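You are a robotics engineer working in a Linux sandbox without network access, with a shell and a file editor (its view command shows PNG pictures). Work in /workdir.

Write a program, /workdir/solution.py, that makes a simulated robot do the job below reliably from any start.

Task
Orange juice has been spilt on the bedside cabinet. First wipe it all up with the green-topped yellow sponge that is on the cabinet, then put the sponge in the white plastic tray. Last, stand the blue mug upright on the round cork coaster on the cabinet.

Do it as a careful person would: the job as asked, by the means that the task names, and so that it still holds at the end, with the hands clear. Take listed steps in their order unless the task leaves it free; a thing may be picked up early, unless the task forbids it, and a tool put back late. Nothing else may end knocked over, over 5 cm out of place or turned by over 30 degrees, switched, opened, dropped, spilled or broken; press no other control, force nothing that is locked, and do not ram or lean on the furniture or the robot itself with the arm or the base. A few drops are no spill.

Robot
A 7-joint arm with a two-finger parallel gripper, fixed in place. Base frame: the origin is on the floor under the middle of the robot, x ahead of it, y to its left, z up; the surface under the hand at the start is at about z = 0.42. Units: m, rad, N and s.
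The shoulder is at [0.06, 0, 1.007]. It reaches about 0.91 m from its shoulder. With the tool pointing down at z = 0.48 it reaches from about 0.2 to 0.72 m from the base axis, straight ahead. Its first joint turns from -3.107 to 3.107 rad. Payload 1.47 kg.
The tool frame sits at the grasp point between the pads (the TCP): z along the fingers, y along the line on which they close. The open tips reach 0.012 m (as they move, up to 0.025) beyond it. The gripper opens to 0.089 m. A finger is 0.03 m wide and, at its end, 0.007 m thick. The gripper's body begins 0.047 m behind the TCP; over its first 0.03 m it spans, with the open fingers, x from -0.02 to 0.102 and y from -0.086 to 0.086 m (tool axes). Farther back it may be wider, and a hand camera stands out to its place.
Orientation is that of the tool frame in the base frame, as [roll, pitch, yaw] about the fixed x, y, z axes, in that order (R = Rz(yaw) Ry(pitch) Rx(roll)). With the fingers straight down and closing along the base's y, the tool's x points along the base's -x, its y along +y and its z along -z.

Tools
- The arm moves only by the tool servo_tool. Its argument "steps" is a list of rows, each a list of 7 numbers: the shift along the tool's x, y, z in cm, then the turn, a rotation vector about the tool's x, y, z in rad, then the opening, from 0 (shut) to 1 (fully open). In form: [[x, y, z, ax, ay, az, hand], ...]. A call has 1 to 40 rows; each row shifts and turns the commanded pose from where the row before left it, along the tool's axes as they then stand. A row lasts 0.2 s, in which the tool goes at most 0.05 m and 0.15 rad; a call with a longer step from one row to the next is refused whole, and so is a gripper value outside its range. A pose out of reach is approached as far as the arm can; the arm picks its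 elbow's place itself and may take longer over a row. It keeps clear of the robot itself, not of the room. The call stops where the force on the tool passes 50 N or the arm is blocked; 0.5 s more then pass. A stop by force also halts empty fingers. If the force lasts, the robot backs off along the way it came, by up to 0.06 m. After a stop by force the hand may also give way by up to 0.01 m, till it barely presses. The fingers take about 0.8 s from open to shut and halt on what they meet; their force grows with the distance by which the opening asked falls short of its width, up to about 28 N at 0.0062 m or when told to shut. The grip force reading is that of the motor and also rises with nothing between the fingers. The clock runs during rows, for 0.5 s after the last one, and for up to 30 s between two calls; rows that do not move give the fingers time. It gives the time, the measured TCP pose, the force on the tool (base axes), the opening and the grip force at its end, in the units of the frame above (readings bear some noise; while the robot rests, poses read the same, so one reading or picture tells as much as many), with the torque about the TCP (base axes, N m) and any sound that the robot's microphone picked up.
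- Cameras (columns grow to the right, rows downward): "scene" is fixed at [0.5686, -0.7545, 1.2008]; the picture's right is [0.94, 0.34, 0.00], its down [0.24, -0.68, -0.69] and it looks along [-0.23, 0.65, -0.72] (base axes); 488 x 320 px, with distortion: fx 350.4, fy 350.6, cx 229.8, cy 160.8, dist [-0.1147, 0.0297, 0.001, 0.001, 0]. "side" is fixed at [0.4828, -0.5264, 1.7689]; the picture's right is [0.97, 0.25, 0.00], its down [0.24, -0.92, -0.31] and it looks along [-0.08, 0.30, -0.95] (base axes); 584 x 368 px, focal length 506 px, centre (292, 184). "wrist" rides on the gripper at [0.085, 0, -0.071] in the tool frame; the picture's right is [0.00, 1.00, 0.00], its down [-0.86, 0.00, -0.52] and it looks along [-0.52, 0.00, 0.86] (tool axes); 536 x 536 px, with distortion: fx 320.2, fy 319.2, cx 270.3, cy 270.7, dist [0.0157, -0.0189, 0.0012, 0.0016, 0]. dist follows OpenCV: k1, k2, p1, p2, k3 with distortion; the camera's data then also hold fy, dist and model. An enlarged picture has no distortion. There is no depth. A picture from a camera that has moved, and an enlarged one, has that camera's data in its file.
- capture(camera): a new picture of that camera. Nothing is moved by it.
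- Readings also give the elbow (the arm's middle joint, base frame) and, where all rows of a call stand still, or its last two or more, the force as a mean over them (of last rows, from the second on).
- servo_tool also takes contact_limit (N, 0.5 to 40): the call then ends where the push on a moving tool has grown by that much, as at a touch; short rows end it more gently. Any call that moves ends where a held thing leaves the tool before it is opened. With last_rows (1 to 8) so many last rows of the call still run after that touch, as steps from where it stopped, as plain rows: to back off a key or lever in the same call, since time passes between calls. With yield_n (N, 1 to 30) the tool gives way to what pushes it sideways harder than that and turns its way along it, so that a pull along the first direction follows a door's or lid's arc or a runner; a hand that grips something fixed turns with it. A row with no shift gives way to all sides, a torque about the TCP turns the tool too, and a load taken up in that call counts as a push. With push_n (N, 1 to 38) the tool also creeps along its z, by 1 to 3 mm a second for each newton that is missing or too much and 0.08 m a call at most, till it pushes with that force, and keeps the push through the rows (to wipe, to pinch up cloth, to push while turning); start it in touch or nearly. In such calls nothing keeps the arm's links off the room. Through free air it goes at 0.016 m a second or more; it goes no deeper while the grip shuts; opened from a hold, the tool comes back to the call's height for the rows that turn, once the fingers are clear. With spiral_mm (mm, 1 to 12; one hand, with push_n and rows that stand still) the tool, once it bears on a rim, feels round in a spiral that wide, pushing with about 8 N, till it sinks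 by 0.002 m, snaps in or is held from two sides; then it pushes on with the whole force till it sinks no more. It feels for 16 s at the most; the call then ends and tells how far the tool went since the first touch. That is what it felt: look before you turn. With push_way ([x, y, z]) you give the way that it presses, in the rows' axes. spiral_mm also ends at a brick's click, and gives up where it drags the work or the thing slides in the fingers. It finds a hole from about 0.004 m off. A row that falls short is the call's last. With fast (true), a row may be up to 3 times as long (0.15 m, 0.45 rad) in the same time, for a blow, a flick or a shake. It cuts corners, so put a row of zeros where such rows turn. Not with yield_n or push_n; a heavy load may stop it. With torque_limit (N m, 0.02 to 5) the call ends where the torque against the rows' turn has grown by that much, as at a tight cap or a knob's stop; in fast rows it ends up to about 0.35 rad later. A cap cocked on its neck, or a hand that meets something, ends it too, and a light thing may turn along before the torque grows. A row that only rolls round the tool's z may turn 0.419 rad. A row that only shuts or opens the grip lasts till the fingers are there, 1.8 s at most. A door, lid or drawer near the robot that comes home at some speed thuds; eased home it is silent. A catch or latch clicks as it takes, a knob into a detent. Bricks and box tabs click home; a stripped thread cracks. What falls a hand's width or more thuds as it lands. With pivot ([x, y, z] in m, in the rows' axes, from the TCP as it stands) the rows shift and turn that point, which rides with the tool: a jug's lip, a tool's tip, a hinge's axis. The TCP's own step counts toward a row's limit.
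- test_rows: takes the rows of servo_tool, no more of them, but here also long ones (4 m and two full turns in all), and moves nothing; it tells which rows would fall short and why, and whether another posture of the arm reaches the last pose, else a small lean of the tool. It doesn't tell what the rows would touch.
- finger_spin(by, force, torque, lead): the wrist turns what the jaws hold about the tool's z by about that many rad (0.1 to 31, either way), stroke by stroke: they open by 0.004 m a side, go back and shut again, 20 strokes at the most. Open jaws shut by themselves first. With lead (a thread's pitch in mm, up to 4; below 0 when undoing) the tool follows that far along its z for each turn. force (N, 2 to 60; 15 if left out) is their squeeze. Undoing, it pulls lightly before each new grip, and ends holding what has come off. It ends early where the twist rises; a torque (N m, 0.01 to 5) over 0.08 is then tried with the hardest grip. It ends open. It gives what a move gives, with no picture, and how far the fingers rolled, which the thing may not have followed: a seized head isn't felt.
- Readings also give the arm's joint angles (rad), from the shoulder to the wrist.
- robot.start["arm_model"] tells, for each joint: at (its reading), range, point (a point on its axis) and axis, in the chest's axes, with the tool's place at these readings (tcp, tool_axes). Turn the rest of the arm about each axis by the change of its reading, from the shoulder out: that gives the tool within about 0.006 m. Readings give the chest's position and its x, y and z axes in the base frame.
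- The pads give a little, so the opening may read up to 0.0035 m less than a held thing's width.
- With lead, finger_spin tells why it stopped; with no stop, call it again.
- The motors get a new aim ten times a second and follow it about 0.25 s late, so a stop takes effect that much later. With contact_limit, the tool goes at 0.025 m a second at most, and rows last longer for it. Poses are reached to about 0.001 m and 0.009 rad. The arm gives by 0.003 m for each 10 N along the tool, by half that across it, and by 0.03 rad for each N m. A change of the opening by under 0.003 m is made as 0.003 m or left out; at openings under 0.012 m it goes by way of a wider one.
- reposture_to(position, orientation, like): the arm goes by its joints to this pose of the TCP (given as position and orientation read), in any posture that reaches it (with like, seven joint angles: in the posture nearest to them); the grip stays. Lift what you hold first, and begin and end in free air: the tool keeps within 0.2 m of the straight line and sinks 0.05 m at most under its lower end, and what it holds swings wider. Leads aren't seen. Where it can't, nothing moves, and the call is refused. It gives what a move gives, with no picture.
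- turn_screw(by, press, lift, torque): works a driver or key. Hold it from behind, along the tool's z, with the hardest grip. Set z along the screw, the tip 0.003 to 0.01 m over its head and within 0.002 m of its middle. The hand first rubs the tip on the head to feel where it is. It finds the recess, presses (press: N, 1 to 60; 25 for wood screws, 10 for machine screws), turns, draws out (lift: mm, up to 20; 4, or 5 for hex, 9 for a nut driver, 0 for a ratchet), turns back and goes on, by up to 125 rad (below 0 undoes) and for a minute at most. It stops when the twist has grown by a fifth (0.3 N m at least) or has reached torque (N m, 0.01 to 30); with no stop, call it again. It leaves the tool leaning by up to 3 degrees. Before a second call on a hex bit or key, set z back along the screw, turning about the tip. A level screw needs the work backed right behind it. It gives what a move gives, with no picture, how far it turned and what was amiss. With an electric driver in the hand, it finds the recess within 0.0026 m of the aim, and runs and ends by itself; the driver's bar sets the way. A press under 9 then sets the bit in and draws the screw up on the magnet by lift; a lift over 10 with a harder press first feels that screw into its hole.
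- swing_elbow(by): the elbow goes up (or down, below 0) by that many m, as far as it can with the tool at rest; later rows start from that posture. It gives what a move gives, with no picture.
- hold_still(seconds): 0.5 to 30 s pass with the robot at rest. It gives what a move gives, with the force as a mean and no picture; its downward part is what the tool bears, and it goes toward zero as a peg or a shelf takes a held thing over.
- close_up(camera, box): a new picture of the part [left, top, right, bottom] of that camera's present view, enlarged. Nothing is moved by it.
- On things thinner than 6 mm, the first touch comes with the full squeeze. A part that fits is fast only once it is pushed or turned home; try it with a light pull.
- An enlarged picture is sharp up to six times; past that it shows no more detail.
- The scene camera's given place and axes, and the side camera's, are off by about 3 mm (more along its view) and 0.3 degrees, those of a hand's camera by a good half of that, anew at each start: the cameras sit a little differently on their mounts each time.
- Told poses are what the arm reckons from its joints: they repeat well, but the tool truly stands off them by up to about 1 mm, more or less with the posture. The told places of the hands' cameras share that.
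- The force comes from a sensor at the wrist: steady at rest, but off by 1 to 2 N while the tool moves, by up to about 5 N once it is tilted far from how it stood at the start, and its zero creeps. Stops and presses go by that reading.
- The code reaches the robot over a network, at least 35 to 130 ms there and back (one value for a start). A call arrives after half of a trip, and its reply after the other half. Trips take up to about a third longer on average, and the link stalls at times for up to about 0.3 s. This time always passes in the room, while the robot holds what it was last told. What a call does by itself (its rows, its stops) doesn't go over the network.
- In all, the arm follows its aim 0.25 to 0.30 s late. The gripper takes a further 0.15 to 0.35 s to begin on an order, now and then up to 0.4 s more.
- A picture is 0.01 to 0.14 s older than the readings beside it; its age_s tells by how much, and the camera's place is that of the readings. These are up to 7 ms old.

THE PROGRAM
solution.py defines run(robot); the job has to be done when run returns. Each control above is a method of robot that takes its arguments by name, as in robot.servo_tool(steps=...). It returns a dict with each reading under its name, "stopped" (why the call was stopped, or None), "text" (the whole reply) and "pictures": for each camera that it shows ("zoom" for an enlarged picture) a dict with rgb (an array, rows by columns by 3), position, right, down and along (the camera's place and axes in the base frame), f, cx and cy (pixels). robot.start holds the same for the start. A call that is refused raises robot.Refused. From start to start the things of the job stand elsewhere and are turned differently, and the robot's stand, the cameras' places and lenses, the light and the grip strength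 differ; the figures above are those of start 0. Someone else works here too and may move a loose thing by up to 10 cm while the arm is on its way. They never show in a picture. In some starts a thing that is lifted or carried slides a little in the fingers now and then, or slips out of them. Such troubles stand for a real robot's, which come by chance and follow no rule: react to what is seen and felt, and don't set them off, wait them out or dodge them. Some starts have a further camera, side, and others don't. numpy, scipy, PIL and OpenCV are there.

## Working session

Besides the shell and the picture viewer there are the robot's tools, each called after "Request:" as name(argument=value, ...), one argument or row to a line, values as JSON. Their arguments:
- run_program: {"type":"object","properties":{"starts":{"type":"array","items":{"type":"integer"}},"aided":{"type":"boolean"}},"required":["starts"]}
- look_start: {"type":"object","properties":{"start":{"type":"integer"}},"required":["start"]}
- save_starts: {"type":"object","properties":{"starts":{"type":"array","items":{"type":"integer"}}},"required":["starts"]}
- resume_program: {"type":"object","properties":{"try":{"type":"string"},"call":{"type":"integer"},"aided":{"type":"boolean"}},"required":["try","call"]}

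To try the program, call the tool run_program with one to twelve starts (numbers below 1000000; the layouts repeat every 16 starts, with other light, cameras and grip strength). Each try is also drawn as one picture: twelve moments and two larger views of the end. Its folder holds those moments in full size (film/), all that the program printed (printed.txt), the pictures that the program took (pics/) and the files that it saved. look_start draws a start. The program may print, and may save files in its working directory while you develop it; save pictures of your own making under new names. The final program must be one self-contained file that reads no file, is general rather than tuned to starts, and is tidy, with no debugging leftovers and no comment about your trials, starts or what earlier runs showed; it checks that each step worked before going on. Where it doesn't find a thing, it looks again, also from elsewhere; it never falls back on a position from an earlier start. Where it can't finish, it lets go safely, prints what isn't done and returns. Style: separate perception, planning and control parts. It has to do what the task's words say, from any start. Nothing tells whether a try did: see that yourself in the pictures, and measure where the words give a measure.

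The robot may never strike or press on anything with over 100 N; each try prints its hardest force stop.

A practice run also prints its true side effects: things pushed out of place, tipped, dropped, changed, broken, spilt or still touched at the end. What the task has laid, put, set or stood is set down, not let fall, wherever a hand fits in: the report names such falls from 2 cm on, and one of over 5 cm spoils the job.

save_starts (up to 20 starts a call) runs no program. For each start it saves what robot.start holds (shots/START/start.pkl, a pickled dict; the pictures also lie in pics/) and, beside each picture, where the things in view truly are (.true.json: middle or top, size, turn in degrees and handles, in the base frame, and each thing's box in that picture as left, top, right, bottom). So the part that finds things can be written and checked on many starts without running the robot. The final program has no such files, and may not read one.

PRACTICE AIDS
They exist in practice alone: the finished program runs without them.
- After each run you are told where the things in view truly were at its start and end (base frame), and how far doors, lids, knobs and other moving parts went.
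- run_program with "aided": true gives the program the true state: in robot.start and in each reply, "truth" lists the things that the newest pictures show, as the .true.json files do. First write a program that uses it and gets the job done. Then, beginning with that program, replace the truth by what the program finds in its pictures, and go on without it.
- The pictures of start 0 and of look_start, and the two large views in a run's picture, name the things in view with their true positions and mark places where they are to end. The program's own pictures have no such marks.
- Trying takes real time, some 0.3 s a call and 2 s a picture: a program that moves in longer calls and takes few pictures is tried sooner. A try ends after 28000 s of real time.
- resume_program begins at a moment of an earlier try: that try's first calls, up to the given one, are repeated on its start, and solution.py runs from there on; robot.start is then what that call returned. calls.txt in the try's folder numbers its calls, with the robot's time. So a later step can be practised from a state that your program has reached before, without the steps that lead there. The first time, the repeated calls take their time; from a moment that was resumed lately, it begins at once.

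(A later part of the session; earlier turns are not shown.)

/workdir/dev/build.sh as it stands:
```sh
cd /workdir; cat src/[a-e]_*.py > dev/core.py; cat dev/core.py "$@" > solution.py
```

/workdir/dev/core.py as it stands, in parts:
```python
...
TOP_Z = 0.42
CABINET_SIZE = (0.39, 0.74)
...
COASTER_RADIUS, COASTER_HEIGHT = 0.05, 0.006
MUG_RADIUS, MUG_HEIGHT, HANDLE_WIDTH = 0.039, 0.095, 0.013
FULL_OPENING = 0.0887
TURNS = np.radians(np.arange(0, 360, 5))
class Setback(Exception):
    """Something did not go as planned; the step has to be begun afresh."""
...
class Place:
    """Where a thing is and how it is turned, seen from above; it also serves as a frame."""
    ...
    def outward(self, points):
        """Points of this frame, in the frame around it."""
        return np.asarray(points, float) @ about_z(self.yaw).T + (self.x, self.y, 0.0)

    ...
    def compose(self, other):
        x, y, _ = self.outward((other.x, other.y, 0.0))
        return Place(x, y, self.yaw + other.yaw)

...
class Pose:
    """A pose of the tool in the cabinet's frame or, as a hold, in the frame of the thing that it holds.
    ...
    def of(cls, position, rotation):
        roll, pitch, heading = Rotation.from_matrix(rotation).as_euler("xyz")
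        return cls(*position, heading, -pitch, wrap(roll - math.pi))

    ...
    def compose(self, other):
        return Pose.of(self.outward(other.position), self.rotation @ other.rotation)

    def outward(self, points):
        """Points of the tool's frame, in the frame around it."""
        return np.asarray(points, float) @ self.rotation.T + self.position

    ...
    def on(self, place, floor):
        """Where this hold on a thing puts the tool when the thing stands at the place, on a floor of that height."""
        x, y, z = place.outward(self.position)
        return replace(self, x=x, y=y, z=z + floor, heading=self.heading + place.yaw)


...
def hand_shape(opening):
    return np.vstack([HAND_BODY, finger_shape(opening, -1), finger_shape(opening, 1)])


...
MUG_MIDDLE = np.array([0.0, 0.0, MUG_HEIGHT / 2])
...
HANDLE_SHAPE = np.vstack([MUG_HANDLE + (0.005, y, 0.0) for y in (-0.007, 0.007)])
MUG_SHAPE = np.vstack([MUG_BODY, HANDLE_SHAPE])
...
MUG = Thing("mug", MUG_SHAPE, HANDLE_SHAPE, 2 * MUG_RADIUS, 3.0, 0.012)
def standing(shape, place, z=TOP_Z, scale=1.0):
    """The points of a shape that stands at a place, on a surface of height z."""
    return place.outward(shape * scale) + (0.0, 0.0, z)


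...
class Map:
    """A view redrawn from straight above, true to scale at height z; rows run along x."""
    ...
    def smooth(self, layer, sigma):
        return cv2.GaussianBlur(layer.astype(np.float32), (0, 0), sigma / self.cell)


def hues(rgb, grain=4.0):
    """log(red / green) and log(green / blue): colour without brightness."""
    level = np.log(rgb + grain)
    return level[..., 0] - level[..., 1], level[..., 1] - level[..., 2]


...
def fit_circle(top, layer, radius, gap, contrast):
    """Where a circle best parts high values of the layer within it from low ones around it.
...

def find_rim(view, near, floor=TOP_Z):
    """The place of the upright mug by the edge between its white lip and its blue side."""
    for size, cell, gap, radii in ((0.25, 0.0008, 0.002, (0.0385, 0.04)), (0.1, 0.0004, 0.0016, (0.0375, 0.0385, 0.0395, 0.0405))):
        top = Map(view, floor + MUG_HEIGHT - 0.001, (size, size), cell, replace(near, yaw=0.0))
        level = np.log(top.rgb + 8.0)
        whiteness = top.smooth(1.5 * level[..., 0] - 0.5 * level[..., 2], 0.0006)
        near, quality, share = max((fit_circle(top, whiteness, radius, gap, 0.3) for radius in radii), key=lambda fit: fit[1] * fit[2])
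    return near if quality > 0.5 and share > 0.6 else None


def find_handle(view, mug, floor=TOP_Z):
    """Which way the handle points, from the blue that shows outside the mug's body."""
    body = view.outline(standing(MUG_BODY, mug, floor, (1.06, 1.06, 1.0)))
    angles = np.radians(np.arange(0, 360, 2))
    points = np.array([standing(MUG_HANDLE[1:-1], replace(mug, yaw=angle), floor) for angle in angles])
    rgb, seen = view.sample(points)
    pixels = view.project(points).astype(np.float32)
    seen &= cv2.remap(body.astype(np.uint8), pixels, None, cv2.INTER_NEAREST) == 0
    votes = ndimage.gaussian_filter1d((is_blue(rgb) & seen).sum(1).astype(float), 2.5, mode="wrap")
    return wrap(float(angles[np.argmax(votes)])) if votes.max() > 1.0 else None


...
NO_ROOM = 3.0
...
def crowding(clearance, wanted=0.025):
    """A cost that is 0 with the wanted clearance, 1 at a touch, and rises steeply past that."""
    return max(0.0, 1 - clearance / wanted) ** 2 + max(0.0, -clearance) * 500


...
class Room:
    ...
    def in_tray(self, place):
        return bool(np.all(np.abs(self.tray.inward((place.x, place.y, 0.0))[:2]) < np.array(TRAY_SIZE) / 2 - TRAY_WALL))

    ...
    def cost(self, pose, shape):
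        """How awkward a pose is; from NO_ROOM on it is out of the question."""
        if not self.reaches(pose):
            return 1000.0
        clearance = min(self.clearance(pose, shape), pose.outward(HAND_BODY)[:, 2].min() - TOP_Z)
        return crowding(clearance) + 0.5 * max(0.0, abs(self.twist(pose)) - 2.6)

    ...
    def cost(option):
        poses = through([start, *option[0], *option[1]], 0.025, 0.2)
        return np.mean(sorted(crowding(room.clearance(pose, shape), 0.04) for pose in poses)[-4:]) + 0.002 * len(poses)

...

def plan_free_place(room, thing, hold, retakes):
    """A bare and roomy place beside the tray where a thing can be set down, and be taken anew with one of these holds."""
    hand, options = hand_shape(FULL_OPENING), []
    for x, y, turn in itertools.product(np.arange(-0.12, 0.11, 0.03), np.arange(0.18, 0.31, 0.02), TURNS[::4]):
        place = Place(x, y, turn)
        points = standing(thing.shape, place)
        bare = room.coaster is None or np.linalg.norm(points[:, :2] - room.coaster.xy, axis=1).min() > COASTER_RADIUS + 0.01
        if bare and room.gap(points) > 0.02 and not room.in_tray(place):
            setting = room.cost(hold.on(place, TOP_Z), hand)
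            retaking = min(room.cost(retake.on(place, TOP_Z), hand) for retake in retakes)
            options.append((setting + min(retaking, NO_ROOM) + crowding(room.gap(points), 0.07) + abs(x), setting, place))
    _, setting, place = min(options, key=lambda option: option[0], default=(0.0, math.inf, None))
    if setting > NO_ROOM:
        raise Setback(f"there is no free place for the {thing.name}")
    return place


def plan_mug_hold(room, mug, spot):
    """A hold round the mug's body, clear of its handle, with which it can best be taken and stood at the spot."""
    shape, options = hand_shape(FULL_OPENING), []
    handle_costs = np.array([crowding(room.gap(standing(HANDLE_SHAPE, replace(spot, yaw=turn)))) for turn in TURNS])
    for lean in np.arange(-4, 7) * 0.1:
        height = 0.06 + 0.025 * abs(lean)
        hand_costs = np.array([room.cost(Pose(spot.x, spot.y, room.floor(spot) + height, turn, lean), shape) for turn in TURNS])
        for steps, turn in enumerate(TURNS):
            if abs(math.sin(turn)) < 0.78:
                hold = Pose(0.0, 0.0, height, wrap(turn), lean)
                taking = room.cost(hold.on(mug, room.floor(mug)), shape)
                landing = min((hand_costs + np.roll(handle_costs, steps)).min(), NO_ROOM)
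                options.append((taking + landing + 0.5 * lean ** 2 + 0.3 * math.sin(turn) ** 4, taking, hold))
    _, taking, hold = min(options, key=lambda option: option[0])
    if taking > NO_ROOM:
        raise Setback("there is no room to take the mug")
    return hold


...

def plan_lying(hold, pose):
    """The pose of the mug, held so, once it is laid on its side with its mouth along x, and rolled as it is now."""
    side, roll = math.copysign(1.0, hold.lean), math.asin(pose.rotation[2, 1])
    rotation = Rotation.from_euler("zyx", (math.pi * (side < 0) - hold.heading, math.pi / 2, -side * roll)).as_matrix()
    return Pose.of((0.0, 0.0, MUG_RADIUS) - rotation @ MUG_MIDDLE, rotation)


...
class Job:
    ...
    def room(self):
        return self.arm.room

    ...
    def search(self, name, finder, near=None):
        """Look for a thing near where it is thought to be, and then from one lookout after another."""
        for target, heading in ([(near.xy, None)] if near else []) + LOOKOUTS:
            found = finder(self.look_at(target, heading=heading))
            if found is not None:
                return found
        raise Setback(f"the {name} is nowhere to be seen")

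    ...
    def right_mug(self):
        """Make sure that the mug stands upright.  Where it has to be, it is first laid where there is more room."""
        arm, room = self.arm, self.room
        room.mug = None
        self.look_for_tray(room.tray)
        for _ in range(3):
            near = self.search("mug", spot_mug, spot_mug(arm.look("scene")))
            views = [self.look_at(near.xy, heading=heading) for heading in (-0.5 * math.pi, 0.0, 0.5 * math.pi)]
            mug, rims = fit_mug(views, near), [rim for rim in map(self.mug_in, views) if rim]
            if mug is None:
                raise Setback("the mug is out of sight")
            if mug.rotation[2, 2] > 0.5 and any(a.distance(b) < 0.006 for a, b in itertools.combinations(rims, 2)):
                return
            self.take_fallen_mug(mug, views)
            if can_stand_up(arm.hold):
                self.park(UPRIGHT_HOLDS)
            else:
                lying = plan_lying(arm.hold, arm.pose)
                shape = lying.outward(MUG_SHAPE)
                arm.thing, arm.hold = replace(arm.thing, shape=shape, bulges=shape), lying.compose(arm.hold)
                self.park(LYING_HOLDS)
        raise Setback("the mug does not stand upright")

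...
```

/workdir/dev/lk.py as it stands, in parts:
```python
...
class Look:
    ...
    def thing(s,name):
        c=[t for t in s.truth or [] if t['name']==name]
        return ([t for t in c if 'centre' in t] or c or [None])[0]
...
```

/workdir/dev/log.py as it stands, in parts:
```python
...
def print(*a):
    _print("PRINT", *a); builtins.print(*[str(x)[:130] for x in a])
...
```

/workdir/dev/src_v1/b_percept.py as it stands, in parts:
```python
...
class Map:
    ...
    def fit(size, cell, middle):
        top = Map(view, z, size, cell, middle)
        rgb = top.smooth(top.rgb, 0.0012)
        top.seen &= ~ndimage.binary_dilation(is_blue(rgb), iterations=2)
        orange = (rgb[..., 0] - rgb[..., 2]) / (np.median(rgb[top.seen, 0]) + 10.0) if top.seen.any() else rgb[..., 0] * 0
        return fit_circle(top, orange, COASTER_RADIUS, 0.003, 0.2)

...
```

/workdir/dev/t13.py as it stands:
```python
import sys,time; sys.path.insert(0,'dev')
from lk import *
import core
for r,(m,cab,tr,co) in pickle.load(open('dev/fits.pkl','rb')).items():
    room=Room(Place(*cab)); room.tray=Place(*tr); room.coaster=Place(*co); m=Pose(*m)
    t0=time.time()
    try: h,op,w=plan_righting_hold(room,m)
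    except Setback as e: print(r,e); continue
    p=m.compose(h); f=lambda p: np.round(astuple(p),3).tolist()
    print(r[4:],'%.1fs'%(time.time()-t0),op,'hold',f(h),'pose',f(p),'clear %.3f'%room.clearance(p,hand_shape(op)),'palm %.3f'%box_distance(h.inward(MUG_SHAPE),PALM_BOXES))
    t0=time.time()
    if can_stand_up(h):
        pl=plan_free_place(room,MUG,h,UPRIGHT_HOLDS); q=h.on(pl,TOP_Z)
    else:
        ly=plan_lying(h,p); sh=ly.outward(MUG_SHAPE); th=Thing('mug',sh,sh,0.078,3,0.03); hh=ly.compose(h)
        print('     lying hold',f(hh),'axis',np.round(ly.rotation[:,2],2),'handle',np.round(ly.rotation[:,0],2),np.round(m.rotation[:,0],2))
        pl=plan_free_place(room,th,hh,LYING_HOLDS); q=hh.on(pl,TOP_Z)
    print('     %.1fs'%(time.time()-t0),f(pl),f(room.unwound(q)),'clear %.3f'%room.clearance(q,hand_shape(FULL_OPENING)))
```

```bash
cd /workdir && cat > dev/ed.py <<'E'
def sub(path, old, new, count=1):
    path='src/'+path+'.py'; s=open(path).read(); assert s.count(old)>=1, (path, old); open(path,'w').write(s.replace(old,new,count))
def swap(path, start, end, new):
    path='src/'+path+'.py'; s=open(path).read(); a=s.index(start); b=s.index(end,a) if end else len(s); open(path,'w').write(s[:a]+new+s[b:])
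E
python3 - <<'E'
import sys; sys.path.insert(0,'dev')
from ed import *
swap('b_percept','def find_rim','def find_handle','''def find_rim(view, near, floor=TOP_Z):
    """The place of the upright mug by the blue ring round its white lip."""
    for size, cell, gap, radii in ((0.25, 0.0008, 0.002, (0.0372, 0.0384)), (0.1, 0.0004, 0.0016, (0.037, 0.038, 0.039, 0.04))):
        top = Map(view, floor + MUG_HEIGHT - 0.001, (size, size), cell, replace(near, yaw=0.0))
        warmth = top.smooth(sum(hues(top.rgb, 8.0)), 0.0005)
        not_blue = np.minimum(warmth, np.median(warmth))
        fits = [fit_circle(top, not_blue, radius, gap, 0.15) for radius in radii]
        near, quality, share = max(fits, key=lambda fit: fit[1] * fit[2])
    return near if quality > 0.48 and share > 0.6 else None


''')
swap('c_plan','def plan_lying',None,'''def plan_lying(thing, hold):
    """The held mug and the hold on it, referred to the mug as it is to be laid on its side, with its mouth along x.

    Its handle goes as low as the fingers allow; from there the mug rolls on until the handle lies on the cabinet.
    """
    options = []
    for roll in np.linspace(-0.7, 0.7, 15):
        rotation = Rotation.from_euler("zyx", (math.pi * (hold.lean < 0) - hold.heading, math.pi / 2, roll)).as_matrix()
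        lying = Pose.of((0.0, 0.0, MUG_RADIUS) - rotation @ MUG_MIDDLE, rotation)
        lowest = lying.outward(np.vstack([HANDLE_SHAPE, hold.outward(hand_shape(FULL_OPENING)) ]))[:, 2].min()
        options.append((crowding(lowest, 0.005) + rotation[2, 0] + 0.3 * roll ** 2, lying))
    _, lying = min(options, key=lambda option: option[0])
    _, aside, up = lying.rotation[:, 0]
    shape, travel = lying.outward(MUG_SHAPE), math.copysign(MUG_RADIUS * (math.asin(up) + 0.8), aside)
    return replace(thing, shape=shape, bulges=np.vstack([shape, shape + (0.0, travel, 0.0)])), lying.compose(hold)

''')
sub('c_plan','hand_shape(FULL_OPENING)) ]))','hand_shape(FULL_OPENING))]))')
swap('c_plan','def plan_free_place','def plan_mug_hold','''def plan_free_place(room, thing, hold, retakes):
    """A bare and roomy place beside the tray where a thing can be set down, and be taken anew with one of these holds."""
    hand, options = hand_shape(FULL_OPENING), []
    for x, y, turn in itertools.product(np.arange(-0.12, 0.11, 0.03), np.arange(0.18, 0.31, 0.02), TURNS[::4]):
        place = Place(x, y, turn)
        points = standing(np.vstack([thing.shape, thing.bulges]), place)
        gap = min(room.gap(points), (np.array(CABINET_SIZE) / 2 + 0.01 - np.abs(points[:, :2])).min())
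        if room.coaster is not None:
            gap = min(gap, np.linalg.norm(points[:, :2] - room.coaster.xy, axis=1).min() - COASTER_RADIUS + 0.01)
        if gap > 0.0 and not room.in_tray(place):
            setting = room.cost(hold.on(place, TOP_Z), hand)
            retaking = min(NO_ROOM, *(room.cost(retake.on(place, TOP_Z), hand) for retake in retakes))
            options.append((setting + retaking + 2 * crowding(gap, 0.05) + abs(x), setting, place))
    _, setting, place = min(options, key=lambda option: option[0], default=(0.0, math.inf, None))
    if setting > NO_ROOM:
        raise Setback(f"there is no free place for the {thing.name}")
    return place


''')
sub('e_job','''                lying = plan_lying(arm.hold, arm.pose)
                shape = lying.outward(MUG_SHAPE)
                arm.thing, arm.hold = replace(arm.thing, shape=shape, bulges=shape), lying.compose(arm.hold)
''','''                arm.thing, arm.hold = plan_lying(arm.thing, arm.hold)
''')
E
python3 - <<'E'
s=open('/workdir/dev/t13.py').read()
a=s.index("        ly=plan_lying"); b=s.index("        pl=plan_free_place(room,th")
s=s[:a]+"        th,hh=plan_lying(MUG,h); print('     lying hold',f(hh),'handle tip',np.round(th.shape[-5],3))\n"+s[b:]
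s=s.replace("room.coaster=Place(*co);","room.coaster=Place(*co) if len(sys.argv)<2 else Place(*eval(sys.argv[1]));")
open('/workdir/dev/t13.py','w').write(s)
E
sh dev/build.sh; python3 dev/t13.py 0.0,0.25 | grep -A2 "start[45678]"
```

```text
start4 1.2s 0.034 hold [0.072, 0.0, 0.056, -0.175, -2.0, 0.0] pose [-0.154, -0.111, 0.505, -0.27, -0.489, -0.732] clear 0.000 palm 0.039
     lying hold [0.009, -0.055, 0.085, 2.855, -0.324, -0.747] handle tip [ 0.011 -0.064  0.083]
     0.7s [0.09, 0.3, 0.349] [0.117, 0.251, 0.505, 3.204, -0.324, -0.747] clear 0.007
start5 1.3s 0.05 hold [0.072, 0.0, 0.056, 0.0, -1.8, 0.0] pose [-0.144, -0.145, 0.529, -0.109, -0.348, -0.162] clear 0.019 palm 0.042
     lying hold [0.008, 0.046, 0.094, -2.992, -0.175, 0.713] handle tip [0.01  0.044 0.102]
     0.6s [-0.12, 0.3, 3.142] [-0.128, 0.254, 0.514, 0.149, -0.175, 0.713] clear 0.027
start6 0.9s 0.0887 hold [-0.0, 0.0, 0.048, 1.745, -1.6, 0.0] pose [-0.167, -0.137, 0.461, -0.983, -0.065, -0.246] clear 0.014 palm 0.008
     lying hold [0.0, 0.0, 0.039, -3.136, -0.029, 0.2] handle tip [0.011 0.074 0.017]
     0.7s [0.09, 0.24, 4.538] [0.09, 0.24, 0.459, 1.402, -0.029, 0.2] clear 0.010
start7 1.0s 0.0887 hold [-0.002, 0.004, 0.048, 2.094, -1.8, 0.0] pose [-0.143, -0.296, 0.462, -0.415, -0.263, -0.05] clear 0.023 palm 0.007
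     lying hold [-0.0, -0.001, 0.044, 3.095, -0.225, -0.205] handle tip [0.011 0.075 0.021]
     0.8s [-0.12, 0.28, 5.585] [-0.121, 0.279, 0.464, 2.397, -0.225, -0.205] clear 0.009
start8 1.0s 0.0887 hold [0.002, 0.01, 0.048, 1.396, -1.8, 0.0] pose [-0.126, -0.176, 0.469, 0.029, -0.241, 0.569] clear 0.000 palm 0.012
     lying hold [-0.0, 0.005, 0.048, -3.03, -0.201, 0.511] handle tip [0.011 0.075 0.021]
     0.8s [-0.12, 0.2, 4.538] [-0.115, 0.199, 0.468, 1.508, -0.201, 0.511] clear 0.049/workdir/dev/t13.py:15: UserWarning: Gimbal lock detected. Setting third angle to zero since it is not possible to uniquely determine all angles.
  th,hh=plan_lying(MUG,h); print('     lying hold',f(hh),'handle tip',np.round(th.shape[-5],3))
```

```bash
cd /workdir && sed -i 's/np.linspace(-0.7, 0.7, 15)/np.linspace(-0.7, 0.7, 14)/' src/c_plan.py && sh dev/build.sh dev/log.py dev/drop.py && python3 -c "import solution" && cat > dev/ev.py <<'E'
import sys,re,glob
for d in sorted(glob.glob(f'runs/{sys.argv[1]}_*'), key=lambda d:int(d.split('start')[1])):
    L=open(d+'/log.txt').read().split('\n'); on=False; print(d)
    W=min((float(m.group(1)),l.split()[0]) for l in L if (m:=re.search(r' W(-?[\d.]+)',l)) and 'get_bearings' not in l); print('   minW',W)
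    k=0; prev=''
    for l in L:
        if l[:1].isdigit(): prev=l.split()[0]
        on|='DROPPED' in l
        if on and ('grip<' in l or 'PRINT' in l or 'MOVED' in l and 'cloth' not in l or 'TEXT' in l or 'REFUSED' in l or 'stopped' in l and 'set_down' not in l):
            l=re.sub(r' J\[.*?\]','',l).replace('_follow2<','').replace('stopped in row','stop').replace(': the force on the tool changed by as much as was asked','')
            k+=1
            if k<int(sys.argv[2] if len(sys.argv)>2 else 24): print('  ',l.strip()[:130])
E
```

```text
(no output)
```

Request:
run_program(
  starts=[1,2,5,7,8],
  aided=true,
)

```text
start 1: the program ran to its end; ended at 198 s after 107 calls; force stops 0; side effects: sponge was laid on the spill, not wiped over it; picture: runs/022_start1/film.png
truly, at the start (base frame, m): sponge middle [0.53, 0.1, 0.436]; white plastic tray middle [0.5, -0.09, 0.45], turned -90.0 degrees; mug middle [0.37, -0.398, 0.467], turned -90.0 degrees; coaster top [0.645, 0.239, 0.426], turned 8.0 degrees; checked cloth middle [0.506, -0.096, 0.429], its own corners [[0.418, 0.008, 0.427], [0.409, -0.011, 0.429], [0.461, 0.008, 0.426], [0.453, 0.014, 0.432]], 26% lying open; fan switch middle [0.687, -0.102, 0.553], turned to -7.0 degrees (shut -7.0, open 7.0); reading light switch middle [0.687, -0.077, 0.553], turned to -7.0 degrees (shut -7.0, open 7.0); bed light switch middle [0.687, -0.051, 0.553], turned to 7.0 degrees (shut -7.0, open 7.0); sofa light switch middle [0.687, -0.026, 0.553], turned to 7.0 degrees (shut -7.0, open 7.0); room light switch middle [0.687, 0.0, 0.553], turned to 7.0 degrees (shut -7.0, open 7.0); telephone line plug middle [0.686, -0.134, 0.523], turned -90.0 degrees; coiled handset cord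 middle [0.464, -0.297, 0.43]; telephone handset middle [0.588, -0.313, 0.466], turned -88.0 degrees; telephone line cord middle [0.655, -0.217, 0.435]; star key middle [0.523, -0.363, 0.45], slid to -0.0 (shut 0.0, open 0.002); seven key middle [0.539, -0.362, 0.451], slid to -0.0 (shut 0.0, open 0.002)
truly, at the end (base frame, m): sponge middle [0.498, -0.079, 0.444]; white plastic tray middle [0.5, -0.09, 0.45], turned -90.0 degrees; mug middle [0.62, 0.236, 0.473], turned 170.0 degrees; coaster top [0.645, 0.239, 0.426], turned 8.0 degrees; room light switch middle [0.687, 0.0, 0.553], turned to 7.0 degrees (shut -7.0, open 7.0); sofa light switch middle [0.687, -0.026, 0.553], turned to 7.0 degrees (shut -7.0, open 7.0); bed light switch middle [0.687, -0.051, 0.553], turned to 7.0 degrees (shut -7.0, open 7.0); reading light switch middle [0.687, -0.077, 0.553], turned to -7.0 degrees (shut -7.0, open 7.0); fan switch middle [0.687, -0.102, 0.553], turned to -7.0 degrees (shut -7.0, open 7.0); coaster middle [0.645, 0.239, 0.423], turned 8.0 degrees; checked cloth middle [0.507, -0.096, 0.429], its own corners [[0.418, 0.008, 0.427], [0.409, -0.011, 0.428], [0.461, 0.008, 0.426], [0.453, 0.014, 0.432]], 26% lying open; telephone line cord middle [0.655, -0.217, 0.435]
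truly, parts that move: fan switch turns from -7 (shut) to 7 (open) degrees: -7 at the start, -7 to -7 on the way, -7 at the end; reading light switch turns from -7 (shut) to 7 (open) degrees: -7 at the start, -7 to -7 on the way, -7 at the end; bed light switch turns from -7 (shut) to 7 (open) degrees: 7 at the start, 7 to 7 on the way, 7 at the end; sofa light switch turns from -7 (shut) to 7 (open) degrees: 7 at the start, 7 to 7 on the way, 7 at the end; room light switch turns from -7 (shut) to 7 (open) degrees: 7 at the start, 7 to 7 on the way, 7 at the end; star key slides from 0 (shut) to 2 (open) mm: -0 at the start, -0 to -0 on the way, -0 at the end; seven key slides from 0 (shut) to 2 (open) mm: -0 at the start, -0 to -0 on the way, -0 at the end; upper bedside drawer slides from 0 (shut) to 260 (open) mm: 0 at the start, 0 to 0 on the way, 0 at the end
DROPPED near [-0.13  -0.295  0.595]
Setback: the arm let it fall
Done: the juice is wiped up, the sponge is in the tray and the mug stands on the coaster.

start 2: the program ran to its end; ended at 281 s after 148 calls; force stops 0; side effects: mug tipped; sponge was laid on the spill, not wiped over it; picture: runs/022_start2/film.png
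truly, at the start (base frame, m): sponge middle [0.48, 0.1, 0.436]; white plastic tray middle [0.45, -0.09, 0.45], turned -90.0 degrees; mug middle [0.32, -0.398, 0.467], turned -90.0 degrees; coaster top [0.579, 0.163, 0.426], turned 94.0 degrees; room light switch middle [0.637, 0.0, 0.553], turned to 7.0 degrees (shut -7.0, open 7.0); sofa light switch middle [0.637, -0.026, 0.553], turned to 7.0 degrees (shut -7.0, open 7.0); bed light switch middle [0.637, -0.051, 0.553], turned to 7.0 degrees (shut -7.0, open 7.0); reading light switch middle [0.637, -0.077, 0.553], turned to -7.0 degrees (shut -7.0, open 7.0); fan switch middle [0.637, -0.102, 0.553], turned to -7.0 degrees (shut -7.0, open 7.0); checked cloth middle [0.456, -0.096, 0.429], its own corners [[0.368, 0.008, 0.427], [0.359, -0.011, 0.429], [0.411, 0.008, 0.426], [0.403, 0.014, 0.432]], 26% lying open; coaster middle [0.579, 0.163, 0.423], turned 94.0 degrees
truly, at the end (base frame, m): sponge middle [0.45, -0.054, 0.444]; white plastic tray middle [0.452, -0.062, 0.45], turned -97.0 degrees; mug middle [0.444, 0.188, 0.451], turned -92.0 degrees; coaster top [0.579, 0.163, 0.426], turned 94.0 degrees; room light switch middle [0.637, 0.0, 0.553], turned to 7.0 degrees (shut -7.0, open 7.0); sofa light switch middle [0.637, -0.026, 0.553], turned to 7.0 degrees (shut -7.0, open 7.0); coaster middle [0.579, 0.163, 0.423], turned 94.0 degrees; bed light switch middle [0.637, -0.051, 0.553], turned to 7.0 degrees (shut -7.0, open 7.0); reading light switch middle [0.637, -0.077, 0.553], turned to -7.0 degrees (shut -7.0, open 7.0); fan switch middle [0.637, -0.102, 0.553], turned to -7.0 degrees (shut -7.0, open 7.0); checked cloth middle [0.457, -0.07, 0.428], its own corners [[0.377, 0.043, 0.427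], [0.367, 0.025, 0.428], [0.422, 0.038, 0.425], [0.414, 0.046, 0.43]], 27% lying open
truly, parts that move: room light switch turns from -7 (shut) to 7 (open) degrees: 7 at the start, 7 to 7 on the way, 7 at the end; sofa light switch turns from -7 (shut) to 7 (open) degrees: 7 at the start, 7 to 7 on the way, 7 at the end; bed light switch turns from -7 (shut) to 7 (open) degrees: 7 at the start, 7 to 7 on the way, 7 at the end; reading light switch turns from -7 (shut) to 7 (open) degrees: -7 at the start, -7 to -7 on the way, -7 at the end; fan switch turns from -7 (shut) to 7 (open) degrees: -7 at the start, -7 to -7 on the way, -7 at the end; upper bedside drawer slides from 0 (shut) to 260 (open) mm: 0 at the start, 0 to 0 on the way, 0 at the end; redial key slides from 0 (shut) to 2 (open) mm: -0 at the start, -0 to -0 on the way, -0 at the end; star key slides from 0 (shut) to 2 (open) mm: -0 at the start, -0 to -0 on the way, -0 at the end
DROPPED near [-0.07  -0.186  0.59 ]
Setback: the arm let it fall
Setback: the mug is not where it was
Setback: the arm did not get where it was sent
Setback: the arm did not get where it was sent
Setback: the arm did not get where it was sent
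Setback: the arm did not get where it was sent
Setback: the arm did not get where it was sent
Setback: the arm did not get where it was sent
Not done: standing the mug on the coaster

start 5: the program ran to its end; ended at 522 s after 234 calls; force stops 0; side effects: mug tipped; sponge was laid on the spill, not wiped over it; picture: runs/022_start5/film.png
truly, at the start (base frame, m): sponge middle [0.43, 0.1, 0.436]; white plastic tray middle [0.4, -0.09, 0.45], turned -90.0 degrees; mug middle [0.277, -0.383, 0.467], turned -9.0 degrees; coaster top [0.437, 0.221, 0.426], turned -86.0 degrees; room light switch middle [0.587, 0.0, 0.553], turned to 7.0 degrees (shut -7.0, open 7.0); sofa light switch middle [0.587, -0.026, 0.553], turned to 7.0 degrees (shut -7.0, open 7.0); bed light switch middle [0.587, -0.051, 0.553], turned to 7.0 degrees (shut -7.0, open 7.0); reading light switch middle [0.587, -0.077, 0.553], turned to -7.0 degrees (shut -7.0, open 7.0); fan switch middle [0.587, -0.102, 0.553], turned to -7.0 degrees (shut -7.0, open 7.0); coaster middle [0.437, 0.221, 0.423], turned -86.0 degrees; telephone line plug middle [0.586, -0.134, 0.523], turned -90.0 degrees; checked cloth middle [0.406, -0.096, 0.429], its own corners [[0.318, 0.008, 0.427], [0.309, -0.011, 0.429], [0.361, 0.008, 0.426], [0.353, 0.014, 0.432]], 26% lying open; telephone line cord middle [0.555, -0.217, 0.435]
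truly, at the end (base frame, m): sponge middle [0.398, -0.053, 0.444]; white plastic tray middle [0.402, -0.057, 0.45], turned -99.0 degrees; mug middle [0.271, 0.174, 0.451], turned 176.0 degrees; coaster top [0.437, 0.221, 0.426], turned -86.0 degrees; coaster middle [0.437, 0.221, 0.423], turned -86.0 degrees; checked cloth middle [0.406, -0.067, 0.429], its own corners [[0.333, 0.05, 0.427], [0.321, 0.031, 0.428], [0.376, 0.043, 0.426], [0.369, 0.051, 0.43]], 26% lying open; room light switch middle [0.587, 0.0, 0.553], turned to 7.0 degrees (shut -7.0, open 7.0); sofa light switch middle [0.587, -0.026, 0.553], turned to 7.0 degrees (shut -7.0, open 7.0); bed light switch middle [0.587, -0.051, 0.553], turned to 7.0 degrees (shut -7.0, open 7.0); reading light switch middle [0.587, -0.077, 0.553], turned to -7.0 degrees (shut -7.0, open 7.0); fan switch middle [0.587, -0.102, 0.553], turned to -7.0 degrees (shut -7.0, open 7.0)
truly, parts that move: room light switch turns from -7 (shut) to 7 (open) degrees: 7 at the start, 7 to 7 on the way, 7 at the end; sofa light switch turns from -7 (shut) to 7 (open) degrees: 7 at the start, 7 to 7 on the way, 7 at the end; bed light switch turns from -7 (shut) to 7 (open) degrees: 7 at the start, 7 to 7 on the way, 7 at the end; reading light switch turns from -7 (shut) to 7 (open) degrees: -7 at the start, -7 to -7 on the way, -7 at the end; fan switch turns from -7 (shut) to 7 (open) degrees: -7 at the start, -7 to -7 on the way, -7 at the end; lower bedside drawer slides from 0 (shut) to 260 (open) mm: 0 at the start, 0 to 0 on the way, 0 at the end; star key slides from 0 (shut) to 2 (open) mm: -0 at the start, -0 to -0 on the way, -0 at the end; zero key slides from 0 (shut) to 2 (open) mm: -0 at the start, -0 to -0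 on the way, -0 at the end
DROPPED near [-0.084 -0.22   0.59 ]
Setback: the arm let it fall
Setback: the mug is not where it was
Setback: the mug is not where it was
Setback: the mug is not where it was
Setback: the mug is not where it was
Setback: the mug is not where it was
Setback: the mug is not where it was
Setback: the mug is not where it was
Not done: standing the mug on the coaster

start 7: the program ran to its end; ended at 409 s after 214 calls; force stops 0; side effects: mug tipped; mug was dropped, not set down; sponge was laid on the spill, not wiped over it; picture: runs/022_start7/film.png
truly, at the start (base frame, m): sponge middle [0.53, 0.1, 0.436]; white plastic tray middle [0.5, -0.09, 0.45], turned -90.0 degrees; mug middle [0.362, -0.408, 0.467], turned -164.0 degrees; coaster top [0.541, 0.218, 0.426], turned 86.0 degrees; room light switch middle [0.687, 0.0, 0.553], turned to 7.0 degrees (shut -7.0, open 7.0); sofa light switch middle [0.687, -0.026, 0.553], turned to 7.0 degrees (shut -7.0, open 7.0); bed light switch middle [0.687, -0.051, 0.553], turned to 7.0 degrees (shut -7.0, open 7.0); reading light switch middle [0.687, -0.077, 0.553], turned to -7.0 degrees (shut -7.0, open 7.0); fan switch middle [0.687, -0.102, 0.553], turned to -7.0 degrees (shut -7.0, open 7.0); telephone line plug middle [0.686, -0.134, 0.523], turned -90.0 degrees; checked cloth middle [0.506, -0.096, 0.429], its own corners [[0.418, 0.008, 0.427], [0.409, -0.011, 0.429], [0.461, 0.008, 0.426], [0.453, 0.014, 0.432]], 26% lying open; coaster middle [0.541, 0.218, 0.423], turned 86.0 degrees
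truly, at the end (base frame, m): sponge middle [0.5, -0.084, 0.444]; white plastic tray middle [0.5, -0.09, 0.45], turned -90.0 degrees; mug middle [0.466, -0.56, 0.031], turned -81.0 degrees; coaster top [0.541, 0.218, 0.426], turned 86.0 degrees; mute key middle [0.548, -0.418, 0.452], slid to -0.0 (shut 0.0, open 0.002); nine key middle [0.54, -0.398, 0.451], slid to -0.0 (shut 0.0, open 0.002); six key middle [0.556, -0.397, 0.453], slid to -0.0 (shut 0.0, open 0.002); redial key middle [0.528, -0.419, 0.45], slid to -0.0 (shut 0.0, open 0.002); flash key middle [0.568, -0.417, 0.455], slid to -0.0 (shut 0.0, open 0.002); hash key middle [0.524, -0.399, 0.45], slid to -0.0 (shut 0.0, open 0.002); three key middle [0.571, -0.397, 0.455], slid to -0.0 (shut 0.0, open 0.002); eight key middle [0.539, -0.38, 0.451], slid to -0.0 (shut 0.0, open 0.002); five key middle [0.555, -0.38, 0.453], slid to -0.0 (shut 0.0, open 0.002); zero key middle [0.524, -0.381, 0.45], slid to -0.0 (shut 0.0, open 0.002); two key middle [0.571, -0.379, 0.455], slid to -0.0 (shut 0.0, open 0.002); seven key middle [0.539, -0.362, 0.451], slid to -0.0 (shut 0.0, open 0.002)
truly, parts that move: room light switch turns from -7 (shut) to 7 (open) degrees: 7 at the start, 7 to 7 on the way, 7 at the end; sofa light switch turns from -7 (shut) to 7 (open) degrees: 7 at the start, 7 to 7 on the way, 7 at the end; bed light switch turns from -7 (shut) to 7 (open) degrees: 7 at the start, 7 to 7 on the way, 7 at the end; reading light switch turns from -7 (shut) to 7 (open) degrees: -7 at the start, -7 to -7 on the way, -7 at the end; fan switch turns from -7 (shut) to 7 (open) degrees: -7 at the start, -7 to -7 on the way, -7 at the end; upper bedside drawer slides from 0 (shut) to 260 (open) mm: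 0 at the start, 0 to 0 on the way, 0 at the end; lower bedside drawer slides from 0 (shut) to 260 (open) mm: 0 at the start, 0 to 0 on the way, 0 at the end; star key slides from 0 (shut) to 2 (open) mm: -0 at the start, -0 to -0 on the way, -0 at the end
Setback: the arm stopped in row 9: the held thing left the tool; the commanded pose is now the measured one
Setback: there is no room to take the fallen mug
Setback: there is no room to take the fallen mug
Setback: there is no room to take the fallen mug
Setback: there is no room to take the fallen mug
Setback: there is no room to take the fallen mug
Setback: there is no room to take the fallen mug
Setback: there is no room to take the fallen mug
Not done: standing the mug on the coaster

start 8: the program ran to its end; ended at 339 s after 162 calls; force stops 0; side effects: sponge was laid on the spill, not wiped over it; picture: runs/022_start8/film.png
truly, at the start (base frame, m): sponge middle [0.581, 0.119, 0.436]; white plastic tray middle [0.5, -0.09, 0.45], turned -90.0 degrees; mug middle [0.396, -0.408, 0.467], turned 167.0 degrees; coaster top [0.562, 0.236, 0.426], turned -89.0 degrees; coaster middle [0.562, 0.236, 0.423], turned -89.0 degrees; room light switch middle [0.687, 0.0, 0.553], turned to 7.0 degrees (shut -7.0, open 7.0); sofa light switch middle [0.687, -0.026, 0.553], turned to 7.0 degrees (shut -7.0, open 7.0); bed light switch middle [0.687, -0.051, 0.553], turned to 7.0 degrees (shut -7.0, open 7.0); reading light switch middle [0.687, -0.077, 0.553], turned to -7.0 degrees (shut -7.0, open 7.0); fan switch middle [0.687, -0.102, 0.553], turned to -7.0 degrees (shut -7.0, open 7.0); checked cloth middle [0.506, -0.096, 0.429], its own corners [[0.418, 0.008, 0.427], [0.409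, -0.011, 0.429], [0.461, 0.008, 0.426], [0.453, 0.014, 0.432]], 26% lying open
truly, at the end (base frame, m): sponge middle [0.505, -0.084, 0.444]; white plastic tray middle [0.5, -0.09, 0.45], turned -90.0 degrees; mug middle [0.575, 0.222, 0.473], turned -46.0 degrees; coaster top [0.563, 0.236, 0.426], turned -89.0 degrees; room light switch middle [0.687, 0.0, 0.553], turned to 7.0 degrees (shut -7.0, open 7.0); coaster middle [0.563, 0.236, 0.423], turned -89.0 degrees; sofa light switch middle [0.687, -0.026, 0.553], turned to 7.0 degrees (shut -7.0, open 7.0); bed light switch middle [0.687, -0.051, 0.553], turned to 7.0 degrees (shut -7.0, open 7.0); reading light switch middle [0.687, -0.077, 0.553], turned to -7.0 degrees (shut -7.0, open 7.0); fan switch middle [0.687, -0.102, 0.553], turned to -7.0 degrees (shut -7.0, open 7.0); checked cloth middle [0.507, -0.096, 0.429], its own corners [[0.418, 0.008, 0.427], [0.409, -0.011, 0.428], [0.462, 0.008, 0.425], [0.453, 0.014, 0.431]], 26% lying open
truly, parts that move: room light switch turns from -7 (shut) to 7 (open) degrees: 7 at the start, 7 to 7 on the way, 7 at the end; sofa light switch turns from -7 (shut) to 7 (open) degrees: 7 at the start, 7 to 7 on the way, 7 at the end; bed light switch turns from -7 (shut) to 7 (open) degrees: 7 at the start, 7 to 7 on the way, 7 at the end; reading light switch turns from -7 (shut) to 7 (open) degrees: -7 at the start, -7 to -7 on the way, -7 at the end; fan switch turns from -7 (shut) to 7 (open) degrees: -7 at the start, -7 to -7 on the way, -7 at the end; one key slides from 0 (shut) to 2 (open) mm: -0 at the start, -0 to -0 on the way, -0 at the end; four key slides from 0 (shut) to 2 (open) mm: -0 at the start, -0 to -0 on the way, -0 at the end; seven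 key slides from 0 (shut) to 2 (open) mm: -0 at the start, -0 to -0 on the way, -0 at the end
DROPPED near [-0.078 -0.252  0.584]
Setback: the arm let it fall
Done: the juice is wiped up, the sponge is in the tray and the mug stands on the coaster.
```

```bash
cd /workdir; python3 dev/ev.py 022
```

```text
runs/022_start1
   minW (0.055, '100')
   PRINT DROPPED near [-0.13  -0.295  0.595]
   PRINT Setback: the arm let it fall
   49 t89 grip<release n3 [-0.130 -0.294 0.595 h-45 l-0.40] o0.0887 g0 F[-0.1, 0.2, 0.1] W0.155
   81 t155 grip<take_mug n3 [-0.136 -0.290 0.490 h-44 l-0.40] o0.0776 g28 F[-0.2, 2.3, 3.7] W0.056
   103 t191 grip<release n3 [0.142 0.319 0.496 h-140 l-0.40] o0.0887 g0 F[-0.4, 0.1, 0.4] W0.056
   PRINT Done: the juice is wiped up, the sponge is in the tray and the mug stands on the coaster.
runs/022_start2
   minW (-0.021, '102')
   PRINT DROPPED near [-0.07  -0.186  0.59 ]
   PRINT Setback: the arm let it fall
   49 t86 grip<release n3 [-0.070 -0.114 0.590 h4 l-0.20] o0.0888 g0 F[0.0, 0.4, 0.1] W0.140
   73 t143 grip<take_fallen_mug n3 [-0.153 -0.153 0.467 h-56 l-0.51] o0.0792 g27 F[0.7, 1.2, 3.5] W0.066
   81 t165 grip<release n3 [-0.000 0.276 0.467 h12 l-0.38] o0.0883 g0 F[0.4, 0.3, 0.1] W0.102
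   PRINT Setback: the mug is not where it was
   TEXT out of reach, approached as far as the arm can: row 7 (row 7: joint 7 at its end (1 is at the shoulder); short by 0.001 m and
   PRINT Setback: the arm did not get where it was sent
   TEXT out of reach, approached as far as the arm can: row 11 (row 11: joint 7 at its end (1 is at the shoulder); short by 0.025 m a
   PRINT Setback: the arm did not get where it was sent
   TEXT out of reach, approached as far as the arm can: row 11 (row 11: joint 7 at its end (1 is at the shoulder); short by 0.021 m a
   PRINT Setback: the arm did not get where it was sent
   TEXT out of reach, approached as far as the arm can: row 11 (row 11: joint 7 at its end (1 is at the shoulder); short by 0.018 m a
   PRINT Setback: the arm did not get where it was sent
   TEXT out of reach, approached as far as the arm can: row 11 (row 11: joint 7 at its end (1 is at the shoulder); short by 0.01 m an
   TEXT out of reach, approached as far as the arm can: row 1 (row 1: joint 7 at its end (1 is at the shoulder); short by 0.012 m and
   TEXT out of reach, approached as far as the arm can: row 4 (row 4: joint 7 at its end (1 is at the shoulder); short by 0.001 m and
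   PRINT Setback: the arm did not get where it was sent
   TEXT out of reach, approached as far as the arm can: row 11 (row 11: joint 7 at its end (1 is at the shoulder); short by 0.027 m a
   PRINT Setback: the arm did not get where it was sent
   PRINT Not done: standing the mug on the coaster
runs/022_start5
   minW (-0.001, '77')
   PRINT DROPPED near [-0.084 -0.22   0.59 ]
   PRINT Setback: the arm let it fall
   49 t89 grip<release n3 [-0.070 -0.086 0.590 h-5 l-0.20] o0.0888 g0 F[0.1, 0.2, -0.1] W0.095
   73 t146 grip<take_fallen_mug n3 [-0.109 -0.156 0.458 h-210 l0.39] o0.0769 g28 F[-0.4, 0.5, 3.2] W0.067
   81 t168 grip<release n3 [-0.056 0.271 0.461 h-102 l0.31] o0.0884 g0 F[0.0, -1.0, -0.4] W0.011
   MOVED mug [-0.077, 0.244, 0.466] 176.0 tilt 89
   MOVED mug [-0.062, 0.243, 0.471] 177.0 tilt 89
   TEXT out of reach, approached as far as the arm can: row 7 (row 7: the arm would meet the robot's body; short by 0.008 m and 0.0 r
   MOVED mug [-0.124, 0.251, 0.451] 176.0 tilt 89
   PRINT Setback: the mug is not where it was
   PRINT Setback: the mug is not where it was
   PRINT Setback: the mug is not where it was
   PRINT Setback: the mug is not where it was
   PRINT Setback: the mug is not where it was
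   PRINT Setback: the mug is not where it was
   PRINT Setback: the mug is not where it was
   PRINT Not done: standing the mug on the coaster
runs/022_start7
   minW (0.034, '42')
runs/022_start8
   minW (0.026, '42')
   PRINT DROPPED near [-0.078 -0.252  0.584]
   PRINT Setback: the arm let it fall
   49 t86 grip<release n3 [-0.069 -0.114 0.584 h-20 l-0.00] o0.0887 g0 F[-0.6, 0.0, 0.1] W0.138
   73 t143 grip<take_fallen_mug n3 [-0.114 -0.298 0.465 h-143 l0.26] o0.0771 g28 F[-1.3, 0.1, 2.7] W0.068
   81 t164 grip<release n3 [-0.058 0.280 0.467 h-94 l0.20] o0.0887 g0 F[-1.3, 0.2, 0.3] W0.057
   MOVED mug [-0.084, 0.286, 0.451] 171.0 tilt 89
   101 t210 grip<take_fallen_mug n3 [-0.073 0.254 0.459 h72 l0.67] o0.0780 g26 F[-1.4, -0.7, 8.3] W0.127
   109 t234 grip<release n3 [-0.090 0.281 0.500 h-91 l-0.90] o0.0887 g0 F[-0.8, 0.4, 0.2] W0.163
   139 t300 grip<take_mug n3 [-0.092 0.279 0.481 h38 l0.00] o0.0768 g28 F[-0.7, -0.3, 0.0] W0.108
   158 t330 grip<release n3 [0.059 0.319 0.487 h-47 l-0.00] o0.0884 g0 F[-0.8, -0.1, 0.0] W0.068
   PRINT Done: the juice is wiped up, the sponge is in the tray and the mug stands on the coaster.
```

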